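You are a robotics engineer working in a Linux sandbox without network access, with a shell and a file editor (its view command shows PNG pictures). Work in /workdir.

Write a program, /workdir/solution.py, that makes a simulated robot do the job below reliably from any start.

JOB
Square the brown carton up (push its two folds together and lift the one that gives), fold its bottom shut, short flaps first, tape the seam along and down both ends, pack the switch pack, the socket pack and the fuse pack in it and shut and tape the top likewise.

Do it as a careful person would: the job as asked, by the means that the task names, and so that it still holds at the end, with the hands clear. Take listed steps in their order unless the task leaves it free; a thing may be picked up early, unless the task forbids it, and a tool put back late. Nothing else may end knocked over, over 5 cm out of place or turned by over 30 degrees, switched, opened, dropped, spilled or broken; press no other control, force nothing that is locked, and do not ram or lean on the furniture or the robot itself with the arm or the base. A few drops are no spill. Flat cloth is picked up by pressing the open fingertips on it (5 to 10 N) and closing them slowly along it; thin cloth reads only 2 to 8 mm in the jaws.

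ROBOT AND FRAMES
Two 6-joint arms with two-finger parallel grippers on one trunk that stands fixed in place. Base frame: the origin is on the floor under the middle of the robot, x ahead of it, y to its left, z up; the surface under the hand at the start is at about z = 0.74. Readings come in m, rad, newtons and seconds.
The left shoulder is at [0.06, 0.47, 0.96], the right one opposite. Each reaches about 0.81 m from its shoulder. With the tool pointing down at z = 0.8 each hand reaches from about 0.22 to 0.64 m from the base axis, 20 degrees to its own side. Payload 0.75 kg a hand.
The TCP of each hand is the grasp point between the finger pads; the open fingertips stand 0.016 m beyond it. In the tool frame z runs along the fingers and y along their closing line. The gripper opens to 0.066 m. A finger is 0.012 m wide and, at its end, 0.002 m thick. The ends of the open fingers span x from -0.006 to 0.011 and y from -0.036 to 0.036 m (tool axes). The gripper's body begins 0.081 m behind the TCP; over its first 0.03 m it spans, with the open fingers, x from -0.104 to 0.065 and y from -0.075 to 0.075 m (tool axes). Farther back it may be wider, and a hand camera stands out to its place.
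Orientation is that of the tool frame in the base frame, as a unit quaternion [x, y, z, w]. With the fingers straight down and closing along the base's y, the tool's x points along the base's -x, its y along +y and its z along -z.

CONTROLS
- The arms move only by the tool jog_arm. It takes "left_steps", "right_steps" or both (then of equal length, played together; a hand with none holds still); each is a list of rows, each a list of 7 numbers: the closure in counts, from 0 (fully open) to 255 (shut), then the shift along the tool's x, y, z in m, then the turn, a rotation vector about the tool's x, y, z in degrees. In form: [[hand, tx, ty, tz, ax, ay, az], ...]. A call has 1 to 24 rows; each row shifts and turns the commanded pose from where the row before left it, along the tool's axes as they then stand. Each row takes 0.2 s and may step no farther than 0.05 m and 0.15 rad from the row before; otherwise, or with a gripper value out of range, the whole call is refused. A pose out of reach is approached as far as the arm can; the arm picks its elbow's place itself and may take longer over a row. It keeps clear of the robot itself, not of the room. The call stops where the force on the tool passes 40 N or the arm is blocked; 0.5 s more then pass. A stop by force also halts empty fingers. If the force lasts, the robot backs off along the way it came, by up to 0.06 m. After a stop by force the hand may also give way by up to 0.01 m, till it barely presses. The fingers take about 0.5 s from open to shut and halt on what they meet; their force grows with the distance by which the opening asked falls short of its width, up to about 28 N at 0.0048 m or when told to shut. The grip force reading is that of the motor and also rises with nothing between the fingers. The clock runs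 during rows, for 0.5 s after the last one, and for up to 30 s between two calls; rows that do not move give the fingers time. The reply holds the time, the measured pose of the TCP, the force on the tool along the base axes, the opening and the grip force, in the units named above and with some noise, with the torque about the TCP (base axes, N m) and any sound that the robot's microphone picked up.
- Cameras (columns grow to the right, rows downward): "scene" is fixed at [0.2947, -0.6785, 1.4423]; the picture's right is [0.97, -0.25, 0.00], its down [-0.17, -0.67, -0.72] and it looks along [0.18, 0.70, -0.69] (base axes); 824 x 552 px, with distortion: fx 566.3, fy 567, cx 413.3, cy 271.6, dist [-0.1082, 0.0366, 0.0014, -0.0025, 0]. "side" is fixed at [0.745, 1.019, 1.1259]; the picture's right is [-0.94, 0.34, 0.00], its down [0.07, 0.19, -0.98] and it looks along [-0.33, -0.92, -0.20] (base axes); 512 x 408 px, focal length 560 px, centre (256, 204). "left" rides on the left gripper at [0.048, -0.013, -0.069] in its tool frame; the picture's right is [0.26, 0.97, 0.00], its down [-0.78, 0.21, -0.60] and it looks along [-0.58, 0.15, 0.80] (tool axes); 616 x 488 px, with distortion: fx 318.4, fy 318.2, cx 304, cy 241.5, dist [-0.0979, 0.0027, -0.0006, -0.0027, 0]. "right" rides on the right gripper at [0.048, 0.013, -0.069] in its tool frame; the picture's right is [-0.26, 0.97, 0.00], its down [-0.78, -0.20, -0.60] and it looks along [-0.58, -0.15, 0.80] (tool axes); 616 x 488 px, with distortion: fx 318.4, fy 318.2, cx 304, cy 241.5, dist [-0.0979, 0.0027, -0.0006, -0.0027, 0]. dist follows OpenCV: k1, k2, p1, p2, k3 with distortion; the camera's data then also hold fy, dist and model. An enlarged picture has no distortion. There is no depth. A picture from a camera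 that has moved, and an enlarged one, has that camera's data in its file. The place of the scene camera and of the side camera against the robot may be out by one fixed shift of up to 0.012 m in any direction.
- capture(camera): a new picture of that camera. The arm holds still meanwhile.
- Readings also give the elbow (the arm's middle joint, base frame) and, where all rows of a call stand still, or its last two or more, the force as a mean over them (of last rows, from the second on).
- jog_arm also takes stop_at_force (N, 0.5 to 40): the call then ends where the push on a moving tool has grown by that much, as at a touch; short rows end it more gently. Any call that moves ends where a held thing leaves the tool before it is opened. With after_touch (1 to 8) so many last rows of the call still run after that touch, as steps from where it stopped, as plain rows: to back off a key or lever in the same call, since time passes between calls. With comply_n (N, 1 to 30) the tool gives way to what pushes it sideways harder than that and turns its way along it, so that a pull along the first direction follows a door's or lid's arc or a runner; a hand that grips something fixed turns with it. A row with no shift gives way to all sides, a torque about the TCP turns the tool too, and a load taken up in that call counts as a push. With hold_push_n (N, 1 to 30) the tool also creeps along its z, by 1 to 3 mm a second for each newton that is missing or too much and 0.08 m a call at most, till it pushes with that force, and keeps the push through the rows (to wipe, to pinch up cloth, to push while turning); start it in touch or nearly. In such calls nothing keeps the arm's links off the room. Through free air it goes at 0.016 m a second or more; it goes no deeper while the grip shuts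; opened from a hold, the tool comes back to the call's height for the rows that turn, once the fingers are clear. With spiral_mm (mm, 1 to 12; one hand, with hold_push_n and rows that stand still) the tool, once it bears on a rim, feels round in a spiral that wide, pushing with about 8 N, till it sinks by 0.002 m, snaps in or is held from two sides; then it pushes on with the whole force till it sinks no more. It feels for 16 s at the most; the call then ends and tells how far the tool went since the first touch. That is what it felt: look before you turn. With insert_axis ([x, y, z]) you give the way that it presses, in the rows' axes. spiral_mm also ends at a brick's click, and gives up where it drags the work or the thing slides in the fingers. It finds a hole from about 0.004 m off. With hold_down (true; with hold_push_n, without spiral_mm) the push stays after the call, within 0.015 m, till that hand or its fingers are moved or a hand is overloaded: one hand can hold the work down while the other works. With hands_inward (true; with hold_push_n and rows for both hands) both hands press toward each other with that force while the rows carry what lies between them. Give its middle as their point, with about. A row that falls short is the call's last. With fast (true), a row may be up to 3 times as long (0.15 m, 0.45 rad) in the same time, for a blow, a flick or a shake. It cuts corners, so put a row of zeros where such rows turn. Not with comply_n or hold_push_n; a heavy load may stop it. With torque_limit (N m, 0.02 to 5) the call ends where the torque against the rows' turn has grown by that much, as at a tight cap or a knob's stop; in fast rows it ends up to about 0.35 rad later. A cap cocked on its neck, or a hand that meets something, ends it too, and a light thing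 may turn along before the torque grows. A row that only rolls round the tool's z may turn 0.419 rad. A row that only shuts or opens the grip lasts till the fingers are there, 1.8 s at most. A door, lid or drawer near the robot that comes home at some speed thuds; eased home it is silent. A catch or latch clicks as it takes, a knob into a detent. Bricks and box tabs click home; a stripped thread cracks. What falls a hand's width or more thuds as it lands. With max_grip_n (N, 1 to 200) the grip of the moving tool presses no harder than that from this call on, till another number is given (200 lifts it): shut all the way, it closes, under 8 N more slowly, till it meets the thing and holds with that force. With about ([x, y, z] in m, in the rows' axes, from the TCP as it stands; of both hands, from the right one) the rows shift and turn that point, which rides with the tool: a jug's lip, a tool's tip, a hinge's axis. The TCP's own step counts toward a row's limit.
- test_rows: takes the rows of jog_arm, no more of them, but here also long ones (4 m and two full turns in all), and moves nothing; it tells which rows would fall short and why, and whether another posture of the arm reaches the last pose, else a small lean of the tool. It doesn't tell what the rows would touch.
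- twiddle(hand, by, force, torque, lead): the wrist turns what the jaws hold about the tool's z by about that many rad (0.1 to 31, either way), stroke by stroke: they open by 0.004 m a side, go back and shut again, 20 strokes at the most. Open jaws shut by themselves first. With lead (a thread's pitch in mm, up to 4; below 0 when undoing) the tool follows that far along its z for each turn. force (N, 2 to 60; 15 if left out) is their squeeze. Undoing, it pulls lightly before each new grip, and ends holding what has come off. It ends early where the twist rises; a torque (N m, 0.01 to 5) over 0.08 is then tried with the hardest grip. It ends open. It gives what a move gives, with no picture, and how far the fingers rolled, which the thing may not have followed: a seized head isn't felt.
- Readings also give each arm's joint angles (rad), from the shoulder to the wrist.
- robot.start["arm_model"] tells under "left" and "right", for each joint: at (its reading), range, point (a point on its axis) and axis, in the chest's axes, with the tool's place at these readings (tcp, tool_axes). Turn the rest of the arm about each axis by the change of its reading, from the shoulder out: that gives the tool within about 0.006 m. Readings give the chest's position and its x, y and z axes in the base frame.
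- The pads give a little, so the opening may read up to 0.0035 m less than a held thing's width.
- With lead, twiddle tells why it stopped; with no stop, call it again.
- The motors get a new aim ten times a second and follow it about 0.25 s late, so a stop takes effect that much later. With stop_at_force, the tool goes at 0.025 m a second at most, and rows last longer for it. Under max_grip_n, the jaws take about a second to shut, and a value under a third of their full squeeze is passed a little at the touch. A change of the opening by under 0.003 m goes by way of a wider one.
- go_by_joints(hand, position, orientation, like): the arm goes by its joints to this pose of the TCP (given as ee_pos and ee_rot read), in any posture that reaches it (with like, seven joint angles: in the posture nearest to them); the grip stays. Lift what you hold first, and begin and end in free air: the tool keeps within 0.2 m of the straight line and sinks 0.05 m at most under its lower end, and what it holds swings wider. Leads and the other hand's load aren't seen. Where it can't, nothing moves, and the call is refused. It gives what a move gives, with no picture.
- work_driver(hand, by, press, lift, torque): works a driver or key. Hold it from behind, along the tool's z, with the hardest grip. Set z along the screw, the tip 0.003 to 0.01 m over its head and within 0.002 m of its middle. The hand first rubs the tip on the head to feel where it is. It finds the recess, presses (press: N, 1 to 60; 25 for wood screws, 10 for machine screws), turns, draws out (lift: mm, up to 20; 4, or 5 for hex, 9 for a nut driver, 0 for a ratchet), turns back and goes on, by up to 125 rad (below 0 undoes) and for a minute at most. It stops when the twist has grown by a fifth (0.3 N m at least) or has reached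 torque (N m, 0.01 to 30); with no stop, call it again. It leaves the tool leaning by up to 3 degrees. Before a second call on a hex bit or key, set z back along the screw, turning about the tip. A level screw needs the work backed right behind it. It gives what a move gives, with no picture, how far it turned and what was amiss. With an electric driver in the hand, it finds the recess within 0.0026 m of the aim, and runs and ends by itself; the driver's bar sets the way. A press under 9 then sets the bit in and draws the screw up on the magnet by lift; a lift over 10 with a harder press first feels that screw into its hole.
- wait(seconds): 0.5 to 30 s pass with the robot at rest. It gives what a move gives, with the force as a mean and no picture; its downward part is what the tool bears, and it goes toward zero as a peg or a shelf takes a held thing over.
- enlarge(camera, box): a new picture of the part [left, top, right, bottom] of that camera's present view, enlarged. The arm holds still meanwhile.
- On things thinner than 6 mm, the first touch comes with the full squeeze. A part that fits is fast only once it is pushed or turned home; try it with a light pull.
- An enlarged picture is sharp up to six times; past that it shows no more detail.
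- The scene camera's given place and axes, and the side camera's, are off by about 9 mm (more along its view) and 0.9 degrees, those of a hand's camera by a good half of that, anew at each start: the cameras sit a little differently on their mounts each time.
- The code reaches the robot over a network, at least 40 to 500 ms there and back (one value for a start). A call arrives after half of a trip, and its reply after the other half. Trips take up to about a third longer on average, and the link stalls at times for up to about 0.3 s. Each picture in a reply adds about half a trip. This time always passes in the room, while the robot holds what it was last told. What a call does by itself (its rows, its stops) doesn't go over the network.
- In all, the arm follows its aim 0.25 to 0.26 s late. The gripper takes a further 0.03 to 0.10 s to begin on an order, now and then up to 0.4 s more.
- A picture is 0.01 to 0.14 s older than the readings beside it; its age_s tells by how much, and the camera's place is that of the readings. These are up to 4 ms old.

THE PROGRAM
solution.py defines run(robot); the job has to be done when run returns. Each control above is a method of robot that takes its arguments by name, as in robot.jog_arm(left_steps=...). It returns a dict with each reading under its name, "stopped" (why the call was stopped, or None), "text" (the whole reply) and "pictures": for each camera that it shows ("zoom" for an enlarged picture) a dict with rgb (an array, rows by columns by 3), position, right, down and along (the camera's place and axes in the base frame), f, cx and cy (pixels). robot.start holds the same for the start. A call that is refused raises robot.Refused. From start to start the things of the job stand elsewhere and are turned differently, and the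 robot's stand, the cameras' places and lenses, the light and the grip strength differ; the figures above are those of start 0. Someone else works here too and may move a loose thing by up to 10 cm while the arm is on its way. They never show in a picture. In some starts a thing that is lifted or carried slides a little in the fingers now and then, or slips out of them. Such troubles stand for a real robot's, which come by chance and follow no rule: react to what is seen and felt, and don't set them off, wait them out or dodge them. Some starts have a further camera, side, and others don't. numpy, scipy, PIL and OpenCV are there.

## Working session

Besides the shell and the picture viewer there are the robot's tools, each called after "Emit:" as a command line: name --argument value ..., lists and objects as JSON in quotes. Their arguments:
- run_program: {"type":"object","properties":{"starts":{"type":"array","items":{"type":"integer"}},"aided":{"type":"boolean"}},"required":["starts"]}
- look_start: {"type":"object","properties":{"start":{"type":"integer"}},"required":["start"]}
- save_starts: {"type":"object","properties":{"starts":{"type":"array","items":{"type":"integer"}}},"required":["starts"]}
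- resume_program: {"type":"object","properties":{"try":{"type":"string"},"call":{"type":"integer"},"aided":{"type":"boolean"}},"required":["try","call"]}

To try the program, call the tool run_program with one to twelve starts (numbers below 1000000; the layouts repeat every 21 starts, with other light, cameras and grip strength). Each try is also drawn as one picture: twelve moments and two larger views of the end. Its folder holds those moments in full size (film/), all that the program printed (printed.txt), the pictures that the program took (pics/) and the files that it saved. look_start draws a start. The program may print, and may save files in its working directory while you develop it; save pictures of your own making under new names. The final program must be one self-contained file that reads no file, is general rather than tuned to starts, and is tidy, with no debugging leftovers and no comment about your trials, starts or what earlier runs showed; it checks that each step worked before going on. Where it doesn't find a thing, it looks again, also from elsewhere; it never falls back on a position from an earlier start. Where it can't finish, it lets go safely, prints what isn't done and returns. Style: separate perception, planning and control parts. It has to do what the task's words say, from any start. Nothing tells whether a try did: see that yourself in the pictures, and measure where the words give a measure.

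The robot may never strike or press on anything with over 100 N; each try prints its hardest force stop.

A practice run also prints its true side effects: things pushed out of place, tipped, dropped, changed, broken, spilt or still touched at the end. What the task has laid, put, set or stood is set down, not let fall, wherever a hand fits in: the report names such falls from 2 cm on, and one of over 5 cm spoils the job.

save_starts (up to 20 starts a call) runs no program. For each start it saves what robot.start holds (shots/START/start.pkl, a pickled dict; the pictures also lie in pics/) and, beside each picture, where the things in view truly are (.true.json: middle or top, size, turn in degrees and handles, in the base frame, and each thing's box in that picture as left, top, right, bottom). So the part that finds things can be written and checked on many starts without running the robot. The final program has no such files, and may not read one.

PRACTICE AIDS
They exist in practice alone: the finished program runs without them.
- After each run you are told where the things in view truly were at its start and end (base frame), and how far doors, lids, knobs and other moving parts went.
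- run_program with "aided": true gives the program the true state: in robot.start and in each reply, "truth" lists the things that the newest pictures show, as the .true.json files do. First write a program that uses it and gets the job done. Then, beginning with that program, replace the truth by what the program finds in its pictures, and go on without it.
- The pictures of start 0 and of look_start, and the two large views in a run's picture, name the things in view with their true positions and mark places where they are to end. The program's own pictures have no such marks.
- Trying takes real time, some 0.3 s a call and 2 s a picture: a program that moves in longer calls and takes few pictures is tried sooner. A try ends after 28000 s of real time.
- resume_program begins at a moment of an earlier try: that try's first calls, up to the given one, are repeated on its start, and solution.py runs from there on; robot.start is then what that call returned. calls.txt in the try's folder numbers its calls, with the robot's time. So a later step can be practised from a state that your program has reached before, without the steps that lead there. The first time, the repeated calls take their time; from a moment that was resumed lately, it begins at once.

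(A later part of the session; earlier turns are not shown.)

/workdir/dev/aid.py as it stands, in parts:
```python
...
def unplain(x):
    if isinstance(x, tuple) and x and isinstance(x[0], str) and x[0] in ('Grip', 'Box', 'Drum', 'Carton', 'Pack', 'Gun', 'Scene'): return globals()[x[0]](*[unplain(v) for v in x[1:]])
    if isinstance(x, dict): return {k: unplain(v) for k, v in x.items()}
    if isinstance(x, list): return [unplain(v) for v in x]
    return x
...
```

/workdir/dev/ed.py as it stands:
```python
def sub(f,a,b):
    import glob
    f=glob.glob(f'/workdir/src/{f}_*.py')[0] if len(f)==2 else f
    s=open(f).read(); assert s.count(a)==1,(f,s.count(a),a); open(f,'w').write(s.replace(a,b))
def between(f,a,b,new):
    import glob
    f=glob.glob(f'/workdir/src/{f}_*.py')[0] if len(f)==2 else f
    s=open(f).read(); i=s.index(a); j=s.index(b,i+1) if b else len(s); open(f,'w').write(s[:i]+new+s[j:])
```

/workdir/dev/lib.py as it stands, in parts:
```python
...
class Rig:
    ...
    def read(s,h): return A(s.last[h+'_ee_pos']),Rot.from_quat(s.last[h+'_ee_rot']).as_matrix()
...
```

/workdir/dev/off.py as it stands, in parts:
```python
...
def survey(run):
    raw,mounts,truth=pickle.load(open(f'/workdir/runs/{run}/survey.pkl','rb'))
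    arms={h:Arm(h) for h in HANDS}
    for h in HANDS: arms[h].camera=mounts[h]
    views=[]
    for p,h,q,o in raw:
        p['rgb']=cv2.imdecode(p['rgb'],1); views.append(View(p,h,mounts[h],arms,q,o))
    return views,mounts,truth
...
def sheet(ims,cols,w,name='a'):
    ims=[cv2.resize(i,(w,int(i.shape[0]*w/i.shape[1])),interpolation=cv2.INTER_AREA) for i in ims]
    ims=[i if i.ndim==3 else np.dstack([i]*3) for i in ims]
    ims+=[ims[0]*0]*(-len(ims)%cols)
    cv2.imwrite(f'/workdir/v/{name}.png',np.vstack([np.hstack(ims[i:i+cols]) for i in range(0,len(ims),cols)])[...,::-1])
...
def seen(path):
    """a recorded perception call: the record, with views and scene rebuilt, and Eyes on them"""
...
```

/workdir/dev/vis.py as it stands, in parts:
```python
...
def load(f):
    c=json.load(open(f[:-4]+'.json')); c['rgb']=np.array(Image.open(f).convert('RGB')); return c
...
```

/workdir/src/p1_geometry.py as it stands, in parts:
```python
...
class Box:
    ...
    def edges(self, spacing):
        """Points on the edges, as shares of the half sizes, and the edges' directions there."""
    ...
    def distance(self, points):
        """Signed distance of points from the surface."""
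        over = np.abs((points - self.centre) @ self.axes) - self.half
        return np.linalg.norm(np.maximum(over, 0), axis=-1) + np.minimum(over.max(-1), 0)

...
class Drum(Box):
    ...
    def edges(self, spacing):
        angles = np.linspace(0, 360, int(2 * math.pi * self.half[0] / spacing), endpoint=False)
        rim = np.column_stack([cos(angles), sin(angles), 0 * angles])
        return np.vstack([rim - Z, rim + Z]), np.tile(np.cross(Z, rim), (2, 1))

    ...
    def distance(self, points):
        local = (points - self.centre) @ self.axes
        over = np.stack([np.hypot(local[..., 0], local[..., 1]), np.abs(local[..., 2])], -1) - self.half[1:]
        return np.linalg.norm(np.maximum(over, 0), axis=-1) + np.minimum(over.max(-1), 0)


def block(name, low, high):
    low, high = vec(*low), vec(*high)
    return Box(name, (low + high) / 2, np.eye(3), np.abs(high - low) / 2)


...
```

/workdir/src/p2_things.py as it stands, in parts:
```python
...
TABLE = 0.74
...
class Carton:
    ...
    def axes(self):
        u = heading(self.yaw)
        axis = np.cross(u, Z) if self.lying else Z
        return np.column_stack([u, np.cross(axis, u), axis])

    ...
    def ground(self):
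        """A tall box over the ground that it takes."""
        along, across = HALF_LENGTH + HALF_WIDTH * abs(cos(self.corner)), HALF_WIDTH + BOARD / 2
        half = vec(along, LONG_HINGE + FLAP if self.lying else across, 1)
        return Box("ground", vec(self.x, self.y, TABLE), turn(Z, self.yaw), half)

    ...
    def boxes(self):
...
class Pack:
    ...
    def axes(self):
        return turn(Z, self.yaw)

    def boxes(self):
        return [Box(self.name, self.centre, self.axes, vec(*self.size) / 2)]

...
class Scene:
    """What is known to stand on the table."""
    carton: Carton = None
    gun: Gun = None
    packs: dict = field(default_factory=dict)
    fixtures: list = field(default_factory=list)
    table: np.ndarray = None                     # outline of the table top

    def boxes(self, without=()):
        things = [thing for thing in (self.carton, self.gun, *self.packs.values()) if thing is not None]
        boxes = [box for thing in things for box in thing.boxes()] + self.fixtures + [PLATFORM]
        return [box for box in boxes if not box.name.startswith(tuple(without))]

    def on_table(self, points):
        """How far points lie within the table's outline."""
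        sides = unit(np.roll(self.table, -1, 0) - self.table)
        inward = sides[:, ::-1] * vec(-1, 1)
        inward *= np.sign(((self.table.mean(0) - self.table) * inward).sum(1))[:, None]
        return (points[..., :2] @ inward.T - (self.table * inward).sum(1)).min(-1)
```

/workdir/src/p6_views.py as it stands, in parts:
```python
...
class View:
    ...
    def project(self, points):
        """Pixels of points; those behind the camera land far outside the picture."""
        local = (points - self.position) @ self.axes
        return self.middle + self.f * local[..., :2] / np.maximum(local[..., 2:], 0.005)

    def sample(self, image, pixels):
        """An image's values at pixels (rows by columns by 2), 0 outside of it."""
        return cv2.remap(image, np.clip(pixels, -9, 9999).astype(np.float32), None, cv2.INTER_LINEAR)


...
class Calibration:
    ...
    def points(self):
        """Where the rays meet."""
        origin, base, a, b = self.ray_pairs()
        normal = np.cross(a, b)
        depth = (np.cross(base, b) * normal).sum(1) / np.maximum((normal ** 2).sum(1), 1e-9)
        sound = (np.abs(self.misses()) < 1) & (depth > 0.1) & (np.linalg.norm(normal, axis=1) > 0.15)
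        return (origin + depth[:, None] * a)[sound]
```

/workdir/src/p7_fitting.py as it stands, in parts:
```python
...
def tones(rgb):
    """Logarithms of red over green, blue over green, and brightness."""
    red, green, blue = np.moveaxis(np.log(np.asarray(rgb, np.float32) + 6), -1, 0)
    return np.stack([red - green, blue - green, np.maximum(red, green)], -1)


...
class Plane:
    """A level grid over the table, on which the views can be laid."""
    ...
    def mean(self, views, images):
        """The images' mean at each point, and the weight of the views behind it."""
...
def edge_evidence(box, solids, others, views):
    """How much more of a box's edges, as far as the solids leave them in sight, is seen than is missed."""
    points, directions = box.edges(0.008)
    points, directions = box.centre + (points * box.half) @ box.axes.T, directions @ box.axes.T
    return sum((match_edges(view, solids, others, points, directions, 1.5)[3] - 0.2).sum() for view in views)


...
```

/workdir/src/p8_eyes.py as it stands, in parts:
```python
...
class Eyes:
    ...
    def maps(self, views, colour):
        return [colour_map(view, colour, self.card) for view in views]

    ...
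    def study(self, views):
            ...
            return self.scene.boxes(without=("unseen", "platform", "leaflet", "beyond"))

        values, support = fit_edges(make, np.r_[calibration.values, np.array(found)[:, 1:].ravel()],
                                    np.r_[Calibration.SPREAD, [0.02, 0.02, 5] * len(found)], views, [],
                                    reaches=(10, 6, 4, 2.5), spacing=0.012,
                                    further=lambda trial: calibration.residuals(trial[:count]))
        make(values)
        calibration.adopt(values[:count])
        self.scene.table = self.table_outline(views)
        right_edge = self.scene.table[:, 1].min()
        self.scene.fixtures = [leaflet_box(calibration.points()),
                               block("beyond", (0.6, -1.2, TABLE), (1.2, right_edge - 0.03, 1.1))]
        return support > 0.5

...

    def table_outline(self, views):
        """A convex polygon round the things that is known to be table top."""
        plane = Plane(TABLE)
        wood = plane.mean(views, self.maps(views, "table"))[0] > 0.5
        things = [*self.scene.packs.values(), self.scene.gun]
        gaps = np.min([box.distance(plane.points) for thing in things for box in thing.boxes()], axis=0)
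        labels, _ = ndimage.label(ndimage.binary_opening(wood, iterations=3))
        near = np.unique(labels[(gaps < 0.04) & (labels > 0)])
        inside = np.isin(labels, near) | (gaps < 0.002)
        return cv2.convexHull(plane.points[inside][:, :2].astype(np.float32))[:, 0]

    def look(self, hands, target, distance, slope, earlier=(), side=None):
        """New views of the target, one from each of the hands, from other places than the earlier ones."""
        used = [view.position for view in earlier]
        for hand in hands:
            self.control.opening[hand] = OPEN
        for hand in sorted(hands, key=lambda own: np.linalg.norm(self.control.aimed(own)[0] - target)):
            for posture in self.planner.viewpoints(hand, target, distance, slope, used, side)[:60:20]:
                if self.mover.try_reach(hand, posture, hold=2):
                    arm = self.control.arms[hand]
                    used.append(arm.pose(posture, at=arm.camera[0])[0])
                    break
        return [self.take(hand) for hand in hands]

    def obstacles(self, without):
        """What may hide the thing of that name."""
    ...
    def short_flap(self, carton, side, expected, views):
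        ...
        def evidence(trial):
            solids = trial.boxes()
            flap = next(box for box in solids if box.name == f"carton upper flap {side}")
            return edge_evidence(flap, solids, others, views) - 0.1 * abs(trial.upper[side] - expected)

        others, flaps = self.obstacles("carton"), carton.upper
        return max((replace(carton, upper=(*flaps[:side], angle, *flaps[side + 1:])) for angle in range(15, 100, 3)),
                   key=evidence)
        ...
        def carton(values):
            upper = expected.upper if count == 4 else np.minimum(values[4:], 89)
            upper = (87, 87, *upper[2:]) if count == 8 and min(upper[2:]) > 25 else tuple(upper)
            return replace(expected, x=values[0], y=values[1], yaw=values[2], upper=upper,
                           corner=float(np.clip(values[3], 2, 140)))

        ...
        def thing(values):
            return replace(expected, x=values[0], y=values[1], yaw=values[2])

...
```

```bash
cd /workdir && grep -v "capt\|TEXT" runs/074_start32/log.txt | sed -n '/== 4/,$p' | cut -c1-190 | sed -n '1,75p'
```

```text
== 4 tape the bottom @185 209s (378 -74 866) y-33 h-90 u0 c87 (92 92 52 52)
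186 t404 jog_ look:1860<find_lying R10(404 -431 961) F(2 1 3) w66 | (378 -74 866) y-33 h-90 u0 c87 (92 92 52 52)
187 see lying n1 q[0.62] 1s err (-2 -1) 0.5 
188 t408 jog_ begin_alone:2049<grasp_gun R14(499 -373 861) F(1 -1 3) w66 | (378 -74 866) y-33 h-90 u0 c87 (92 92 52 52)
189 t409 jog_ grasp_gun:2429<tape R4(502 -370 793) F(-5 0 4) w66 | (378 -74 866) y-33 h-90 u0 c87 (92 92 52 52)
190 t411 jog_ grasp_gun:2430<tape R4(503 -372 763) F(-4 -1 4) w66 | (378 -74 866) y-33 h-90 u0 c87 (92 92 52 52)
191 t412 jog_ take_up:2338<grasp_gun R1(504 -371 763) F(-4 -1 4) w22 | (378 -74 866) y-33 h-90 u0 c87 (92 92 52 52)
192 t413 jog_ lift_gun:2445<tape R5(502 -373 816) F(4 2 -11) w22 | (378 -74 866) y-33 h-90 u0 c87 (92 92 52 52)
193 t416 jog_ begin_alone:2048<lay_tape L11(470 347 1191) F(6 -3 5) w66 | (378 -74 866) y-33 h-90 u0 c87 (92 92 52 52)
194 t422 jog_ begin_alone:2049<lay_tape R24(588 -208 1172) F(-11 -5 -12) w22 | (378 -74 866) y-33 h-90 u0 c87 (92 92 52 52)
195 t424 jog_ begin_alone:2049<lay_tape R8(538 -165 1124) F(14 6 1) w22 | (378 -74 866) y-33 h-90 u0 c87 (92 92 52 52)
196 t425 go_b begin_alone:2049<lay_tape R0(539 -169 1124) F(12 6 -0) w22 | (378 -74 866) y-33 h-90 u0 c87 (92 92 52 52)
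197 t428 jog_ look:1860<lay_tape L12(334 27 1106) F(-4 5 -2) w66 | (378 -74 866) y-33 h-90 u0 c87 (92 92 52 52)
199 t431 jog_ look:1860<lay_tape L14(311 -80 1172) F(-4 14 -8) w66 | (378 -74 866) y-33 h-90 u0 c87 (92 92 52 52)
200 see held n2 q[0.62] 1s (-0 1 -3)(-1 11 -5)
200 see carton n2 q[0.81] 0s err (-0 1) -0.2 c-2 (-5 -5 0 18) BAD
201 t438 jog_ hold_carton:2453<lay_tape L24(329 -59 1062) F(4 -12 1) w66 | (378 -74 866) y-33 h-90 u0 c87 (92 92 52 52)
202 t441 jog_ hold_carton:2453<lay_tape L16(319 -36 992) F(3 -10 -1) w66 | (378 -74 866) y-33 h-90 u0 c87 (92 92 52 52)
203 t443 jog_ hold_carton:2454<lay_tape L7(320 -39 928) F(1 -1 10) w66 | (378 -74 866) y-33 h-90 u0 c87 (92 92 79 82)
204 t445 jog_ hold_carton:2455<lay_tape L4(320 -37 920) F(-1 6 20) w66 | (378 -74 866) y-33 h-90 u0 c87 (92 92 90 90)
205 t446 jog_ run_strip:2488<lay_tape R6(521 -164 1048) F(1 0 -1) w22 | (378 -74 866) y-33 h-90 u0 c87 (92 92 90 90)
     roller (0.147, -0.05, 85) (145 -4 -50) true(148 1 -46) p84 axle(-0 -1) give (0 0 0) aside -7
206 t447 jog_ run_strip:2488<lay_tape R1(521 -164 1046) F(10 6 -1) w22 | (378 -74 866) y-33 h-90 u0 c87 (92 92 90 90)
     roller (0.147, -0.05, 85) (145 -5 -52) true(148 -2 -49) p84 axle(-0 -0) give (0 0 0) aside -8
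207 t450 jog_ run_strip:2489<lay_tape R11(494 -152 1045) F(15 5 -1) w22 | (378 -74 866) y-33 h-90 u0 c87 (92 92 90 90)
     roller (0.106, -0.05, 85) (126 -10 -53) true(126 -6 -51) p82 axle(-1 -1) give (7 0 0) aside -5
208 t451 jog_ run_strip:2489<lay_tape R4(486 -147 1046) F(14 2 -1) w22 | (378 -74 866) y-33 h-90 u0 c87 (92 92 90 90)
     roller (0.097, -0.05, 85) (126 -9 -53) true(125 -6 -50) p79 axle(-1 -0) give (14 0 0) aside -3
209 t453 jog_ run_strip:2489<lay_tape R4(482 -142 1057) F(5 -2 -9) w23 | (378 -74 866) y-33 h-90 u0 c87 (92 92 90 90)
     roller (0.098, -0.036, 85) (126 -9 -41) true(125 -4 -39) p77 axle(-1 -1) give (21 0 0) aside -2
210 t454 jog_ run_strip:2489<lay_tape R4(479 -139 1070) F(6 -3 -10) w23 | (378 -74 866) y-33 h-90 u0 c87 (92 92 90 90) heard: rip
     roller (0.098, -0.022, 85) (126 -7 -28) true(123 -2 -26) p76 axle(-1 -1) give (24 0 0) aside -1
211 t455 jog_ run_strip:2489<lay_tape R4(478 -138 1088) F(-5 -9 -9) w23 | (377 -74 867) y-33 h-90 u0 c87 (92 92 90 90) heard: rip
     roller (0.098, -0.008, 85) (126 -7 -11) true(125 -3 -8) p76 axle(-2 -1) give (25 0 0) aside -0
  SNAG the tape does not take |rr (126 -7 -11) (25 0 0) true(125 -3 -8) p76 axle(-2 -1)
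212 t457 jog_ shift:856<lay_tape R5(492 -147 1096) F(-5 -3 -6) w22 | (378 -74 866) y-33 h-90 u0 c87 (92 92 90 90)
213 t460 jog_ shift:856<lay_tape R12(492 -147 1208) F(-9 -5 -12) w22 | (378 -74 866) y-33 h-90 u0 c87 (92 92 90 90) heard: snap
214 t463 jog_ let_go_of_carton:2460<lay_tape L14(276 -7 1024) F(2 -0 -6) w66 | (377 -74 866) y-33 h-90 u0 c87 (92 92 53 53)
215 t467 jog_ let_go_of_carton:2461<lay_tape L16(492 448 1219) F(4 -3 3) w66 | (377 -74 866) y-33 h-90 u0 c87 (92 92 53 53)
216 t469 jog_ begin_alone:2049<lay_tape R6(538 -168 1120) F(13 7 1) w22 | (377 -74 866) y-33 h-90 u0 c87 (92 92 53 53)
217 t470 go_b begin_alone:2049<lay_tape R0(537 -166 1128) F(-2 -1 -9) w22 | (377 -74 866) y-33 h-90 u0 c87 (92 92 53 53)
218 t475 jog_ look:1860<lay_tape L21(280 -14 1081) F(1 -1 3) w66 | (377 -74 866) y-33 h-90 u0 c87 (92 92 53 53)
220 t477 jog_ look:1860<lay_tape L9(300 -83 1160) F(-2 12 -6) w66 | (377 -74 866) y-33 h-90 u0 c87 (92 92 53 53)
221 see held n2 q[0.78] 1s (3 -2 -2)(1 10 -3)
221 see carton n2 q[0.84] 0s err (-1 1) -0.1 c-3 (-5 -5 -1 17) BAD
222 t480 jog_ hold_carton:2453<lay_tape L7(319 -38 991) F(2 -11 -0) w66 | (377 -74 866) y-33 h-90 u0 c87 (92 92 53 53)
223 t482 jog_ hold_carton:2454<lay_tape L7(321 -39 928) F(0 -1 9) w66 | (377 -74 866) y-33 h-90 u0 c87 (92 92 79 82)
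224 t484 jog_ hold_carton:2455<lay_tape L4(321 -38 920) F(-0 -1 20) w65 | (377 -74 866) y-33 h-90 u0 c87 (92 92 90 90)
225 t485 jog_ run_strip:2488<lay_tape R6(520 -173 1044) F(1 -1 -1) w22 | (377 -74 866) y-33 h-90 u0 c87 (92 92 90 90)
     roller (0.147, -0.05, 85) (149 -9 -51) true(159 -5 -54) p82 axle(0 -2) give (0 0 0) aside -13
226 t486 jog_ run_strip:2488<lay_tape R1(519 -173 1043) F(5 2 -5) w22 | (377 -74 866) y-33 h-90 u0 c87 (92 92 90 90)
     roller (0.147, -0.05, 85) (147 -11 -52) true(160 -7 -55) p82 axle(0 -1) give (0 0 0) aside -13
227 t489 jog_ run_strip:2489<lay_tape R11(488 -155 1042) F(12 5 -2) w22 | (377 -74 866) y-33 h-90 u0 c87 (92 92 90 90)
     roller (0.106, -0.05, 85) (126 -12 -53) true(124 -9 -56) p82 axle(-0 -1) give (13 0 0) aside -12
228 t491 jog_ run_strip:2489<lay_tape R6(478 -151 1043) F(14 3 -2) w22 | (377 -74 866) y-33 h-90 u0 c87 (92 92 90 90)
     roller (0.097, -0.05, 85) (126 -14 -53) true(126 -11 -55) p78 axle(-1 -1) give (21 0 0) aside -10
229 t492 jog_ run_strip:2489<lay_tape R5(473 -146 1056) F(5 -3 -10) w22 | (377 -74 866) y-33 h-90 u0 c87 (92 92 90 90)
     roller (0.098, -0.036, 85) (126 -14 -40) true(124 -9 -42) p76 axle(-1 -1) give (28 0 0) aside -8
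230 t494 jog_ run_strip:2489<lay_tape R4(470 -143 1070) F(6 -3 -9) w23 | (377 -74 866) y-33 h-90 u0 c87 (92 92 90 90) heard: rip
     roller (0.098, -0.022, 85) (126 -12 -26) true(124 -10 -28) p75 axle(-1 -1) give (31 0 0) aside -7
231 t495 jog_ run_strip:2489<lay_tape R4(469 -142 1088) F(-2 -10 -9) w23 | (377 -74 867) y-33 h-90 u0 c87 (92 92 90 90) heard: rip
     roller (0.098, -0.008, 85) (126 -12 -8) true(125 -9 -10) p74 axle(-1 -1) give (31 0 0) aside -6
  SNAG the tape does not take |rr (126 -12 -8) (31 0 0) true(125 -9 -10) p74 axle(-1 -1)
232 t497 jog_ shift:856<lay_tape R5(483 -150 1097) F(-9 -6 -10) w22 | (377 -74 866) y-33 h-90 u0 c87 (92 92 90 90)
233 t499 jog_ shift:856<lay_tape R11(483 -150 1205) F(-12 -8 -16) w22 | (377 -74 866) y-33 h-90 u0 c87 (92 92 90 90) heard: snap
234 t503 jog_ let_go_of_carton:2460<lay_tape L14(275 -8 1024) F(1 0 -4) w66 | (377 -74 866) y-33 h-90 u0 c87 (92 92 53 53)
235 t506 jog_ let_go_of_carton:2461<lay_tape L16(492 447 1219) F(6 -3 4) w66 | (377 -74 866) y-33 h-90 u0 c87 (92 92 53 53)
236 t508 jog_ begin_alone:2049<lay_tape R5(539 -167 1122) F(14 7 2) w22 | (377 -74 866) y-33 h-90 u0 c87 (92 92 53 53)
237 t509 go_b begin_alone:2049<lay_tape R0(537 -165 1122) F(12 5 1) w22 | (377 -74 866) y-33 h-90 u0 c87 (92 92 53 53)
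238 t514 jog_ look:1860<lay_tape L21(277 -17 1081) F(0 -1 4) w66 | (377 -74 866) y-33 h-90 u0 c87 (92 92 53 53)
240 t516 jog_ look:1860<lay_tape L9(298 -84 1160) F(-2 12 -5) w66 | (377 -74 866) y-33 h-90 u0 c87 (92 92 53 53)
241 see held n2 q[0.79] 0s (-11 -0 -17)(-0 11 -1)
241 see carton n2 q[0.8] 0s err (-2 1) 0.0 c-3 (-5 -5 -1 17) BAD
242 t519 jog_ hold_carton:2453<lay_tape L7(317 -37 993) F(2 -10 -0) w66 | (377 -74 866) y-33 h-90 u0 c87 (92 92 53 53)
243 t521 jog_ hold_carton:2454<lay_tape L7(319 -41 928) F(0 -1 10) w66 | (377 -74 866) y-33 h-90 u0 c87 (92 92 78 82)
```

```bash
cd /workdir; for r in 073_start18 074_start21 073_start9 073_start3; do echo $r; grep -B1 "roller (0.106\|roller (0.097\|roller (0.098\|roller (0.092" runs/$r/log.txt | grep -v "^--" | awk '/roller/{print $2,$3,$5,$6,$7,$8,$9,$10,$11,$15, h; h=""} !/roller/{h=""; if ($0~/heard/) {h=substr($0,index($0,"heard"))}}' | head -14; done
```

```text
073_start18
(0.106, -0.05, (126 -9 -50) true(125 -11 -45) p84 (-2 
(0.097, -0.05, (126 -7 -50) true(126 -9 -47) p82 (-0 heard: rip
(0.098, -0.036, (126 -7 -38) true(125 -7 -35) p82 (3 
(0.098, -0.022, (126 -7 -25) true(125 -7 -22) p82 (5 heard: rip
(0.098, -0.008, (126 -7 -11) true(122 -6 -8) p83 (8 heard: rip
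(0.092, 0.002, (118 -6 -3) true(124 -7 0) p82 (0 
(0.106, -0.05, (126 -6 -53) true(126 -5 -49) p82 (3 
(0.097, -0.05, (126 -6 -52) true(125 -4 -49) p80 (8 heard: rip
(0.098, -0.036, (126 -8 -40) true(127 -7 -38) p79 (10 heard: rip
(0.098, -0.022, (126 -7 -26) true(126 -5 -24) p78 (12 
(0.098, -0.008, (126 -7 -11) true(125 -5 -9) p78 (13 heard: rip
(0.092, 0.002, (106 -3 5) true(117 2 7) p80 (0 
074_start21
(0.106, -0.05, (126 -10 -52) true(124 -7 -49) p82 (-3 
(0.097, -0.05, (126 -8 -50) true(125 -5 -48) p81 (-1 heard: rip
(0.098, -0.036, (126 -6 -37) true(126 -3 -35) p81 (1 heard: rip
(0.098, -0.022, (126 -6 -24) true(123 -4 -22) p81 (2 
(0.098, -0.008, (126 -6 -12) true(124 -3 -9) p81 (1 heard: rip
(0.092, 0.002, (117 -5 5) true(120 -3 8) p80 (0 heard: rip
(0.106, -0.05, (126 -8 -51) true(125 -5 -50) p82 (1 
(0.097, -0.05, (126 -7 -51) true(124 -4 -50) p80 (6 heard: rip
(0.098, -0.036, (126 -7 -39) true(127 -0 -39) p78 (10 heard: rip
(0.098, -0.022, (126 -6 -25) true(126 2 -26) p78 (13 
(0.098, -0.008, (126 -6 -11) true(125 5 -11) p77 (15 heard: rip
(0.092, 0.002, (109 -4 2) true(122 7 3) p78 (0 
073_start9
(0.106, -0.05, (126 -11 -51) true(124 -6 -43) p85 (-5 heard: rip
(0.097, -0.05, (126 -8 -50) true(124 -2 -43) p84 (-4 
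(0.098, -0.036, (126 -9 -37) true(125 -3 -29) p83 (-2 heard: rip
(0.098, -0.022, (126 -6 -22) true(125 -2 -15) p83 (-1 heard: rip
(0.098, -0.008, (126 -5 -11) true(124 -2 -5) p83 (0 
(0.092, 0.002, (93 2 6) true(86 5 13) p86 (0 heard: rip
(0.106, -0.05, (126 -8 -51) true(125 -6 -49) p82 (5 
(0.097, -0.05, (126 -7 -50) true(125 -4 -49) p79 (12 heard: rip
(0.098, -0.036, (126 -7 -39) true(125 -5 -38) p78 (14 heard: rip
(0.098, -0.022, (126 -7 -25) true(123 -3 -24) p78 (16 
(0.098, -0.008, (126 -6 -11) true(125 -3 -10) p77 (16 heard: rip
(0.092, 0.002, (103 -0 5) true(120 4 6) p79 (0 
(0.106, -0.05, (126 -13 -50) true(124 -11 -47) p82 (1 heard: rip
(0.097, -0.05, (126 -11 -50) true(126 -12 -47) p79 (6 
073_start3
(0.106, -0.05, (126 -7 -52) true(125 -6 -48) p82 (-0 heard: rip
(0.097, -0.05, (126 -7 -52) true(124 -7 -48) p81 (3 
(0.098, -0.036, (126 -8 -40) true(125 -7 -37) p80 (5 heard: rip
(0.098, -0.022, (126 -7 -25) true(125 -7 -21) p80 (6 
(0.098, -0.008, (126 -6 -11) true(126 -5 -7) p79 (7 heard: rip
(0.092, 0.002, (114 -4 3) true(120 -3 7) p80 (0 heard: rip
```

```bash
cd /workdir && ls runs/074_start32/ runs/074_start32/film; tail -30 runs/074_start32/log.txt | cut -c1-200 | grep -v "jog_"; cat dev/h1.py | head -30
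```

```text
runs/074_start32/:
calls.txt
film
film.png
joints.pkl
log.txt
pics
printed.txt
see040_survey.pkl
see050_lying.pkl
see060_lying.pkl
see071_carton.pkl
see095_carton.pkl
see110_carton.pkl
see129_carton.pkl
see147_carton.pkl
see167_carton.pkl
see185_carton.pkl
see187_lying.pkl
see200_carton.pkl
see200_held.pkl
see221_carton.pkl
see221_held.pkl
see241_carton.pkl
see241_held.pkl
see261_carton.pkl
see261_held.pkl
see283_lying.pkl
see287_carton.pkl
solution.py
state0.pkl
state1.pkl
state2.pkl
state3.pkl
state4.pkl

runs/074_start32/film:
00_0s.png
01_29s.png
02_51s.png
03_80s.png
04_113s.png
05_144s.png
06_195s.png
07_253s.png
08_321s.png
09_404s.png
10_503s.png
11_614s.png
     roller (0.097, -0.05, 85) (126 -9 -53) true(125 -8 -54) p80 axle(-1 -1) give (17 0 0) aside -3
     roller (0.098, -0.036, 85) (126 -8 -40) true(124 -5 -42) p78 axle(-1 -1) give (24 0 0) aside -1
     roller (0.098, -0.022, 85) (126 -7 -26) true(123 -6 -28) p77 axle(-1 -1) give (28 0 0) aside -0
     roller (0.098, -0.008, 85) (126 -6 -9) true(124 -4 -12) p77 axle(-1 -1) give (28 0 0) aside -0
  SNAG the tape does not take |rr (126 -6 -9) (28 0 0) true(124 -4 -12) p77 axle(-1 -1)
283 t0 capt take:1775<take
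283 see lying n1 q[0.68] 1s err (-2 -0) -0.2 
286 t0 capt take:1775<take
287 t0 capt take:1775<take
287 see carton n2 q[0.74] 1s err (-0 -1) -0.7 c1 (-5 -5 -1 -1) 
TROUBLE Failure('the tape does not run over the whole seam') [('tape', 2411)]
end @287 (377 -74 866) y-33 h-90 u0 c87 (92 92 90 90)
exec(open('/workdir/dev/off.py').read())
ims=[]
for f in sys.argv[1:]:
    d=seen(glob.glob('/workdir/runs/'+f+'_held.pkl')[0]); g0=d['args'][1]; g=d['got'] or g0
    print(f, d['truth'].get('red tape gun'))
    p,A=g.carried(*d['poses']['right']); p0,A0=g0.carried(*d['poses']['right'])
    print(' handle fit',p,'prior',p0,'shift',d['shift'],'A',A[:,0],A[:,2])
    for v in d['views']:
        im=draw(v,[b.placed(p,A) for b in GUN_PARTS]); im[~v.free]=im[~v.free]//2+40; ims.append(im)
sheet(ims,2,616)
```

```bash
cd /workdir && grep "see \|==" runs/074_start32/log.txt | cut -c1-150; cat dev/ev.py; cat dev/ed.py
```

```text
== 0 look the table over @0 0s (406 -103 746) y-110 h-0 u-0 c2 (0 -0 0 0)
40 see survey n16 q[] 9s shift [ 0.006 -0.003  0.218] err (-0 -0 -1 0 2 -1 -1 4 0 -3) (-0 0 -1 7 -1)
== 1 square the carton up @41 60s (406 -103 746) y-110 h-0 u0 c2 (0 -0 0 0)
50 see lying n1 q[0.93] 0s err (3 -1) -0.4 
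60 see lying n2 q[0.72, 0.53] 1s err (2 1) -0.7 
71 see carton n2 q[0.89] 1s err (-1 -0) -0.7 c0 (0 0 -0 0) 
95 see carton n2 q[0.92] 1s err (-1 -1) -0.4 c-1 (0 0 -0 0) 
== 2 stand the carton bottom up @95 120s (361 -105 819) y-102 h-0 u-0 c92 (0 -0 0 0)
110 see carton n2 q[0.7] 1s err (-1 1) -0.8 c-1 (0 0 -0 0) 
== 3 fold the bottom shut @110 136s (374 -84 866) y-36 h-90 u0 c86 (0 -0 0 0)
129 see carton n2 q[0.67] 1s err (-1 1) -0.4 c0 (-57 4 2 -1) BAD
147 see carton n2 q[0.69] 1s err (-0 3) -1.5 c1 (1 -67 1 3) BAD
167 see carton n2 q[0.79] 1s err (0 2) -0.9 c-1 (4 1 -1 2) 
185 see carton n2 q[0.66] 1s err (1 -1) -0.8 c-2 (-5 -5 0 18) BAD
== 4 tape the bottom @185 209s (378 -74 866) y-33 h-90 u0 c87 (92 92 52 52)
187 see lying n1 q[0.62] 1s err (-2 -1) 0.5 
200 see held n2 q[0.62] 1s (-0 1 -3)(-1 11 -5)
200 see carton n2 q[0.81] 0s err (-0 1) -0.2 c-2 (-5 -5 0 18) BAD
221 see held n2 q[0.78] 1s (3 -2 -2)(1 10 -3)
221 see carton n2 q[0.84] 0s err (-1 1) -0.1 c-3 (-5 -5 -1 17) BAD
241 see held n2 q[0.79] 0s (-11 -0 -17)(-0 11 -1)
241 see carton n2 q[0.8] 0s err (-2 1) 0.0 c-3 (-5 -5 -1 17) BAD
261 see held n2 q[0.75] 0s (2 -5 -5)(-0 9 -2)
261 see carton n2 q[0.68] 0s err (-1 -0) -0.0 c-2 (-5 -5 -38 -20) BAD
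283 see lying n1 q[0.68] 1s err (-2 -0) -0.2 
287 see carton n2 q[0.74] 1s err (-0 -1) -0.7 c1 (-5 -5 -1 -1) 
# re-run carton perception on the recorded pictures
exec(open('/workdir/dev/off.py').read())
def moved(t,sh):
    p=turn(Z,sh[2])@vec(t.x-.45,t.y+.1,0)+vec(.45+sh[0],sh[1]-.1,0); return replace(t,x=p[0],y=p[1],yaw=t.yaw+sh[2])
class Out(Exception): pass
def nolook(*a,**k): raise Out
ims=[]
for f in sorted(sum([glob.glob(f'/workdir/runs/{a}*_carton.pkl' if '/' in a else f'/workdir/runs/{a}*/see*_carton.pkl') for a in sys.argv[1:] if a[0]!='-'],[])):
    d=seen(f); e=d['eyes']; ex,lk=d['args']; e.look=nolook
    if ex.lying and '-l' not in sys.argv: continue
    Q=[]; fit=e.fit
    def g(*a,**k): r=fit(*a,**k); Q.append(round(float(r[1]),2)); return r
    e.fit=g
    try: got=e.find_carton(ex,lk,views=d['views'])
    except (Out,Failure): got=None
    o=f[14:-11]+' q%s'%Q
    if got and d['truth']:
        t=moved(true_carton(type('S',(),dict(truth=d['truth']))),d['shift']); err=np.array(got.upper)-t.upper
        if '-a' not in sys.argv and np.abs(err).max()<8 and np.hypot(got.x-t.x,got.y-t.y)<.003: continue
        o+=' %s %.1f c%.0f %s true %s exp %s'%(f3((got.x-t.x,got.y-t.y)),got.yaw-t.yaw,got.corner-t.corner,f3(err,1),f3(t.upper,1),f3(ex.upper,1))
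    print(o)
    if '-p' in sys.argv: ims+=[draw(v,(got or ex).boxes()) for v in d['views']]
if ims: sheet(ims,2 if len(ims)<5 else 3,616 if len(ims)<5 else 500)
def sub(f,a,b):
    import glob
    f=glob.glob(f'/workdir/src/{f}_*.py')[0] if len(f)==2 else f
    s=open(f).read(); assert s.count(a)==1,(f,s.count(a),a); open(f,'w').write(s.replace(a,b))
def between(f,a,b,new):
    import glob
    f=glob.glob(f'/workdir/src/{f}_*.py')[0] if len(f)==2 else f
    s=open(f).read(); i=s.index(a); j=s.index(b,i+1) if b else len(s); open(f,'w').write(s[:i]+new+s[j:])
```

```bash
cd /workdir && OMP_NUM_THREADS=1 python3 dev/ev.py 074_start32/see129 074_start32/see147 074_start32/see185 -p
```

```text
074_start32/see129 q[0.67] (-1 1) -0.4 c0 (-57 4 2 -1) true (90 89 -1 -0) exp (88 88 0 0)
074_start32/see147 q[0.69] (-0 3) -1.5 c1 (1 -67 1 3) true (92 91 -1 -0) exp (88 88 1 -1)
074_start32/see185 q[0.66] (1 -1) -0.8 c-2 (-5 -5 0 18) true (92 92 52 52) exp (96 93 53 53)
```

View /workdir/v/a.png

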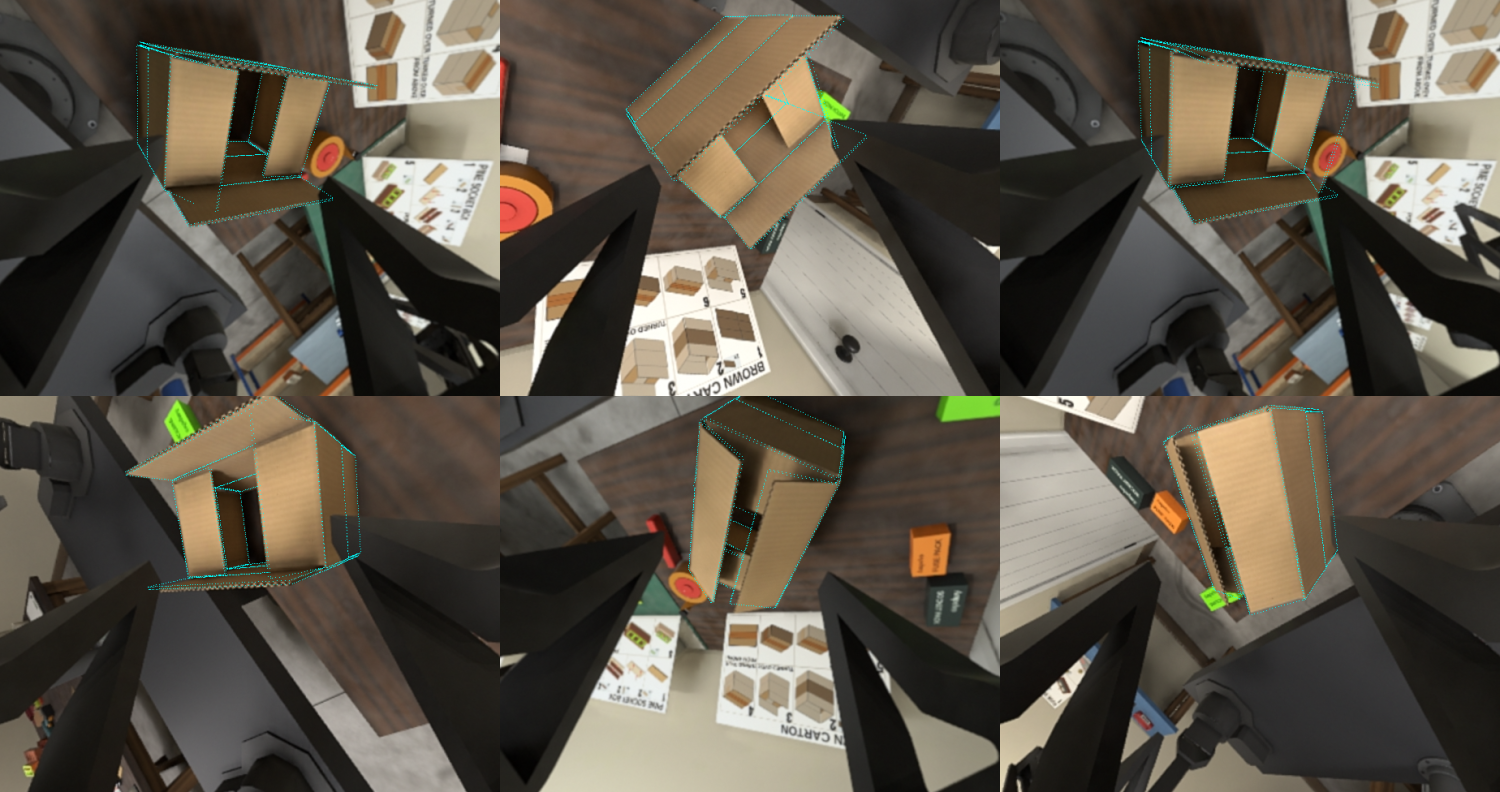

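```bash
cd /workdir && cat > /tmp/a.py <<'E'
exec(open('/workdir/dev/off.py').read())
for f,side in (('129',0),('147',1)):
    d=seen(f'runs/074_start32/see{f}_carton.pkl'); c=d['got']; e=d['eyes']; others=e.obstacles('carton')
    for a in range(15,100,3):
        t=replace(c,upper=(*c.upper[:side],a,*c.upper[side+1:])); B=t.boxes()
        ev=[edge_evidence(b,B,others,d['views']) for b in B]
        print(a,'%.0f/%.0f'%(ev[3*side+1],sum(ev)),end='  ')
    print()
E
OMP_NUM_THREADS=1 python3 /tmp/a.py
```

```text
15 13/270  18 12/269  21 14/272  24 13/271  27 14/272  30 29/286  33 38/293  36 15/263  39 4/255  42 2/253  45 -0/250  48 -2/248  51 -2/249  54 -2/250  57 -3/249  60 -1/251  63 -2/252  66 -3/251  69 -3/251  72 -3/251  75 -3/252  78 -2/252  81 -2/251  84 -0/254  87 12/269  90 16/276  93 15/276  96 16/277  99 15/276  
15 10/321  18 7/317  21 6/317  24 16/326  27 14/323  30 6/316  33 9/319  36 13/324  39 14/324  42 7/312  45 6/311  48 6/312  51 -1/305  54 -1/304  57 -4/302  60 -7/299  63 -7/296  66 -8/296  69 -6/298  72 -8/297  75 -11/294  78 -10/293  81 -9/296  84 -10/297  87 -13/297  90 -1/310  93 9/325  96 8/324  99 2/318  
```

```bash
cd /workdir && export OMP_NUM_THREADS=1; (time python3 dev/ev.py 066 067 068 069 07 > /tmp/ev0.txt) 2>&1 | grep real & 
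cd /workdir && sleep 3 && cat > /tmp/e.py <<'E'
exec(open('/workdir/dev/ed.py').read())
sub('p8','''            return edge_evidence(flap, solids, others, views) - 0.1 * abs(trial.upper[side] - expected)

        others, flaps = self.obstacles("carton"), carton.upper
''','''            rim = flap.centre + (0.9 * flap.edges(0.008)[0] * flap.half) @ flap.axes.T
            astray = sum(view.sample(image, view.project(rim[None])).sum() for view, image in zip(views, surroundings))
            return edge_evidence(flap, solids, others, views) - astray - 0.15 * abs(trial.upper[side] - expected)

        others, flaps = self.obstacles("carton"), carton.upper
        surroundings = [(1 - card) * view.free for view, card in zip(views, self.maps(views, "carton"))]
''')
E
python3 /tmp/e.py; python3 dev/ev.py 066 067 068 069 07 > /tmp/ev1.txt; wait; cat /tmp/ev0.txt; echo; diff /tmp/ev0.txt /tmp/ev1.txt
```

```text
real	0m59.314s
066_start16/see439 q[0.67] (-0 -1) 0.1 c1 (2 1 -10 2) true (85 62 -26 6) exp (86 86 -26 35)
066_start16/see453 q[0.5]
067_start16/see442 q[0.79] (2 3) -0.3 c2 (0 -2 -3 1) true (87 68 -17 12) exp (86 86 -17 24)
067_start16/see456 q[0.84] (2 -3) 0.9 c-1 (-2 1 -1 -0) true (86 68 -5 12) exp (87 86 53 53)
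067_start16/see502 q[0.54] (-1 -3) 1.9 c-1 (10 7 0 -2) true (86 74 -3 16) exp (86 86 53 53)
067_start16/see515 q[0.52] (0 -4) 1.6 c-2 (1 10 1 0) true (86 74 -3 16) exp (96 86 53 53)
070_start16/see622 q[0.58] (1 3) -0.1 c-2 (-3 -3 -1 -1) true (90 90 90 90) exp (90 90 90 90)
073_start18/see143 q[0.86] (-3 1) -0.1 c-1 (-3 -4 -0 2) true (90 91 52 52) exp (87 87 52 54)
073_start18/see415 q[0.71] (-1 -0) -0.6 c0 (-0 -0 12 2) true (87 87 51 52) exp (87 86 53 53)
073_start3/see327 q[0.77] (0 2) -0.3 c-0 (1 -1 8 1) true (-61 -61 1 1) exp (-60 -60 0 0)
073_start9/see266 q[0.81] (0 1) -0.2 c0 (0 0 13 2) true (-61 -60 1 1) exp (-60 -60 0 0)
073_start9/see456 q[0.84] (-2 2) -0.0 c-2 (0 0 -2 1) true (87 87 43 45) exp (87 87 41 46)
073_start9/see481 q[0.88] (-2 3) -0.4 c-1 (0 0 -2 1) true (87 87 43 45) exp (87 87 41 46)
074_start21/see259 q[0.8] (-1 0) -0.4 c-0 (1 3 8 1) true (-60 -60 1 0) exp (-60 -60 0 0)
074_start32/see129 q[0.67] (-1 1) -0.4 c0 (-57 4 2 -1) true (90 89 -1 -0) exp (88 88 0 0)
074_start32/see147 q[0.69] (-0 3) -1.5 c1 (1 -67 1 3) true (92 91 -1 -0) exp (88 88 1 -1)
074_start32/see185 q[0.66] (1 -1) -0.8 c-2 (-5 -5 0 18) true (92 92 52 52) exp (96 93 53 53)
074_start32/see200 q[0.81] (-0 1) -0.2 c-2 (-5 -5 0 18) true (92 92 52 52) exp (87 87 52 70)
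074_start32/see221 q[0.84] (-1 1) -0.1 c-3 (-5 -5 -1 17) true (92 92 53 53) exp (87 87 52 70)
074_start32/see241 q[0.8] (-2 1) 0.0 c-3 (-5 -5 -1 17) true (92 92 53 53) exp (87 87 52 70)
074_start32/see261 q[0.68] (-1 -0) -0.0 c-2 (-5 -5 -38 -20) true (92 92 90 90) exp (87 87 52 70)

5,6c5,6
< 067_start16/see502 q[0.54] (-1 -3) 1.9 c-1 (10 7 0 -2) true (86 74 -3 16) exp (86 86 53 53)
< 067_start16/see515 q[0.52] (0 -4) 1.6 c-2 (1 10 1 0) true (86 74 -3 16) exp (96 86 53 53)
---
> 067_start16/see502 q[0.54] (-1 -3) 1.9 c-1 (10 1 0 -2) true (86 74 -3 16) exp (86 86 53 53)
> 067_start16/see515 q[0.52] (0 -4) 1.6 c-2 (4 1 1 0) true (86 74 -3 16) exp (96 86 53 53)
15,16c15
< 074_start32/see129 q[0.67] (-1 1) -0.4 c0 (-57 4 2 -1) true (90 89 -1 -0) exp (88 88 0 0)
< 074_start32/see147 q[0.69] (-0 3) -1.5 c1 (1 -67 1 3) true (92 91 -1 -0) exp (88 88 1 -1)
---
> 074_start32/see147 q[0.69] (-0 3) -1.5 c1 (1 2 1 3) true (92 91 -1 -0) exp (88 88 1 -1)
```

```bash
cd /workdir && cat > /tmp/e.py <<'E'
exec(open('/workdir/dev/ed.py').read())
between('p8','    def table_outline(','    def look(','''    def table_top(self, views):
        """The table top, out to where its colour first changes on the near side, the right and the left."""
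        plane, scene = Plane(TABLE), self.scene
        wood, weight = plane.mean(views, self.maps(views, "table"))
        light = plane.mean(views, [tones(view.rgb)[..., 2] - self.card[view.hand][2] for view in views])[0]
        things = [box for thing in (*scene.packs.values(), scene.gun) for box in thing.boxes()]
        bare = (weight > 0.2) & (np.min([box.distance(plane.points) for box in (*things, scene.carton.ground())], 0) > 0.015)
        corners = np.vstack([box.corners() for box in things])
        low, high = corners.min(0), corners.max(0)

        def edge(axis, sign, start):
            strip = bare & (plane.points[..., 1 - axis] > low[1 - axis]) & (plane.points[..., 1 - axis] < high[1 - axis])
            lines = np.round((plane.points[..., axis] - start) * sign / plane.step)
            usual = np.median(light[strip & (np.abs(lines + 8) < 8)])
            for k in range(1, 30):
                line = strip & (lines == k)
                if line.sum() < 8 or np.median(wood[line]) < 0.85 or abs(np.median(light[line]) - usual) > 0.15:
                    break
            return start + sign * (k - 1) * plane.step

        return block("table", (edge(0, -1, low[0]), edge(1, -1, low[1]), -1), (1, edge(1, 1, high[1]), 2))

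''')
sub('p8','''        self.scene.table = self.table_outline(views)
        right_edge = self.scene.table[:, 1].min()
''','''        self.scene.table = self.table_top(views)
        right_edge = self.scene.table.corners()[:, 1].min()
''')
between('p2','    def on_table(',None,'''    def on_table(self, points):
        """How far points lie within the table's edges."""
        return -self.table.distance(points)
''')
sub('p2','    table: np.ndarray = None                     # outline of the table top','    table: Box = None                            # a tall box with the table top\'s outline')
E
python3 /tmp/e.py; cat > dev/tb.py <<'E'
exec(open('/workdir/dev/off.py').read())
ims=[]
for f in sorted(glob.glob('runs/*/state1.pkl')):
    f=f.split('/')[1]
    if sys.argv[1:] and not f.startswith(tuple(sys.argv[1:])) or not glob.glob(f'runs/{f}/see*survey.pkl'): continue
    d=seen(glob.glob(f'runs/{f}/see*survey.pkl')[0]); st=pickle.load(open(f'runs/{f}/state1.pkl','rb')); S=unplain(st['scene']); e=d['eyes']; e.scene=S
    views=d['views']; P=Plane(TABLE,0.003); T=e.table_top(views).corners()
    im=np.dstack([P.mean(views,[v.rgb[...,k].astype(np.float32) for v in views])[0] for k in range(3)]).astype(np.uint8)
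    a,b=(((p[:2]-P.points[0,0,:2])/0.003).astype(np.int32) for p in (T.min(0),T.max(0)))
    o=im.copy(); cv2.rectangle(o,tuple(map(int,a)),tuple(map(int,b)),(0,255,255)); m=(np.indices(im.shape[:2]).sum(0)%12<3); im[m]=o[m]; ims.append(np.ascontiguousarray(np.transpose(im,(1,0,2))[::-1,::-1]))
    print(f,T.min(0)[:2],T.max(0)[1].round(3),'width %.3f'%np.ptp(T[:,1]))
sheet(ims,4,366)
E
OMP_NUM_THREADS=1 python3 dev/tb.py
```

```text
060_start19 [ 0.279 -0.466] 0.231 width 0.697
060_start4 [ 0.237 -0.439] 0.282 width 0.721
063_start11 [ 0.274 -0.489] 0.275 width 0.764
063_start16 [ 0.183 -0.536] 0.175 width 0.711
063_start19 [ 0.279 -0.466] 0.231 width 0.697
063_start3 [ 0.236 -0.449] 0.272 width 0.721
073_start11 [ 0.274 -0.489] 0.278 width 0.767
073_start18 [ 0.284 -0.443] 0.274 width 0.717
073_start3 [ 0.236 -0.449] 0.271 width 0.720
073_start9 [ 0.237 -0.505] 0.186 width 0.691
074_start21 [ 0.196 -0.479] 0.229 width 0.708
074_start22 [ 0.195 -0.51 ] 0.175 width 0.685
074_start23 [ 0.345 -0.484] 0.223 width 0.707
074_start25 [ 0.236 -0.437] 0.279 width 0.716
074_start32 [ 0.273 -0.486] 0.273 width 0.759
```

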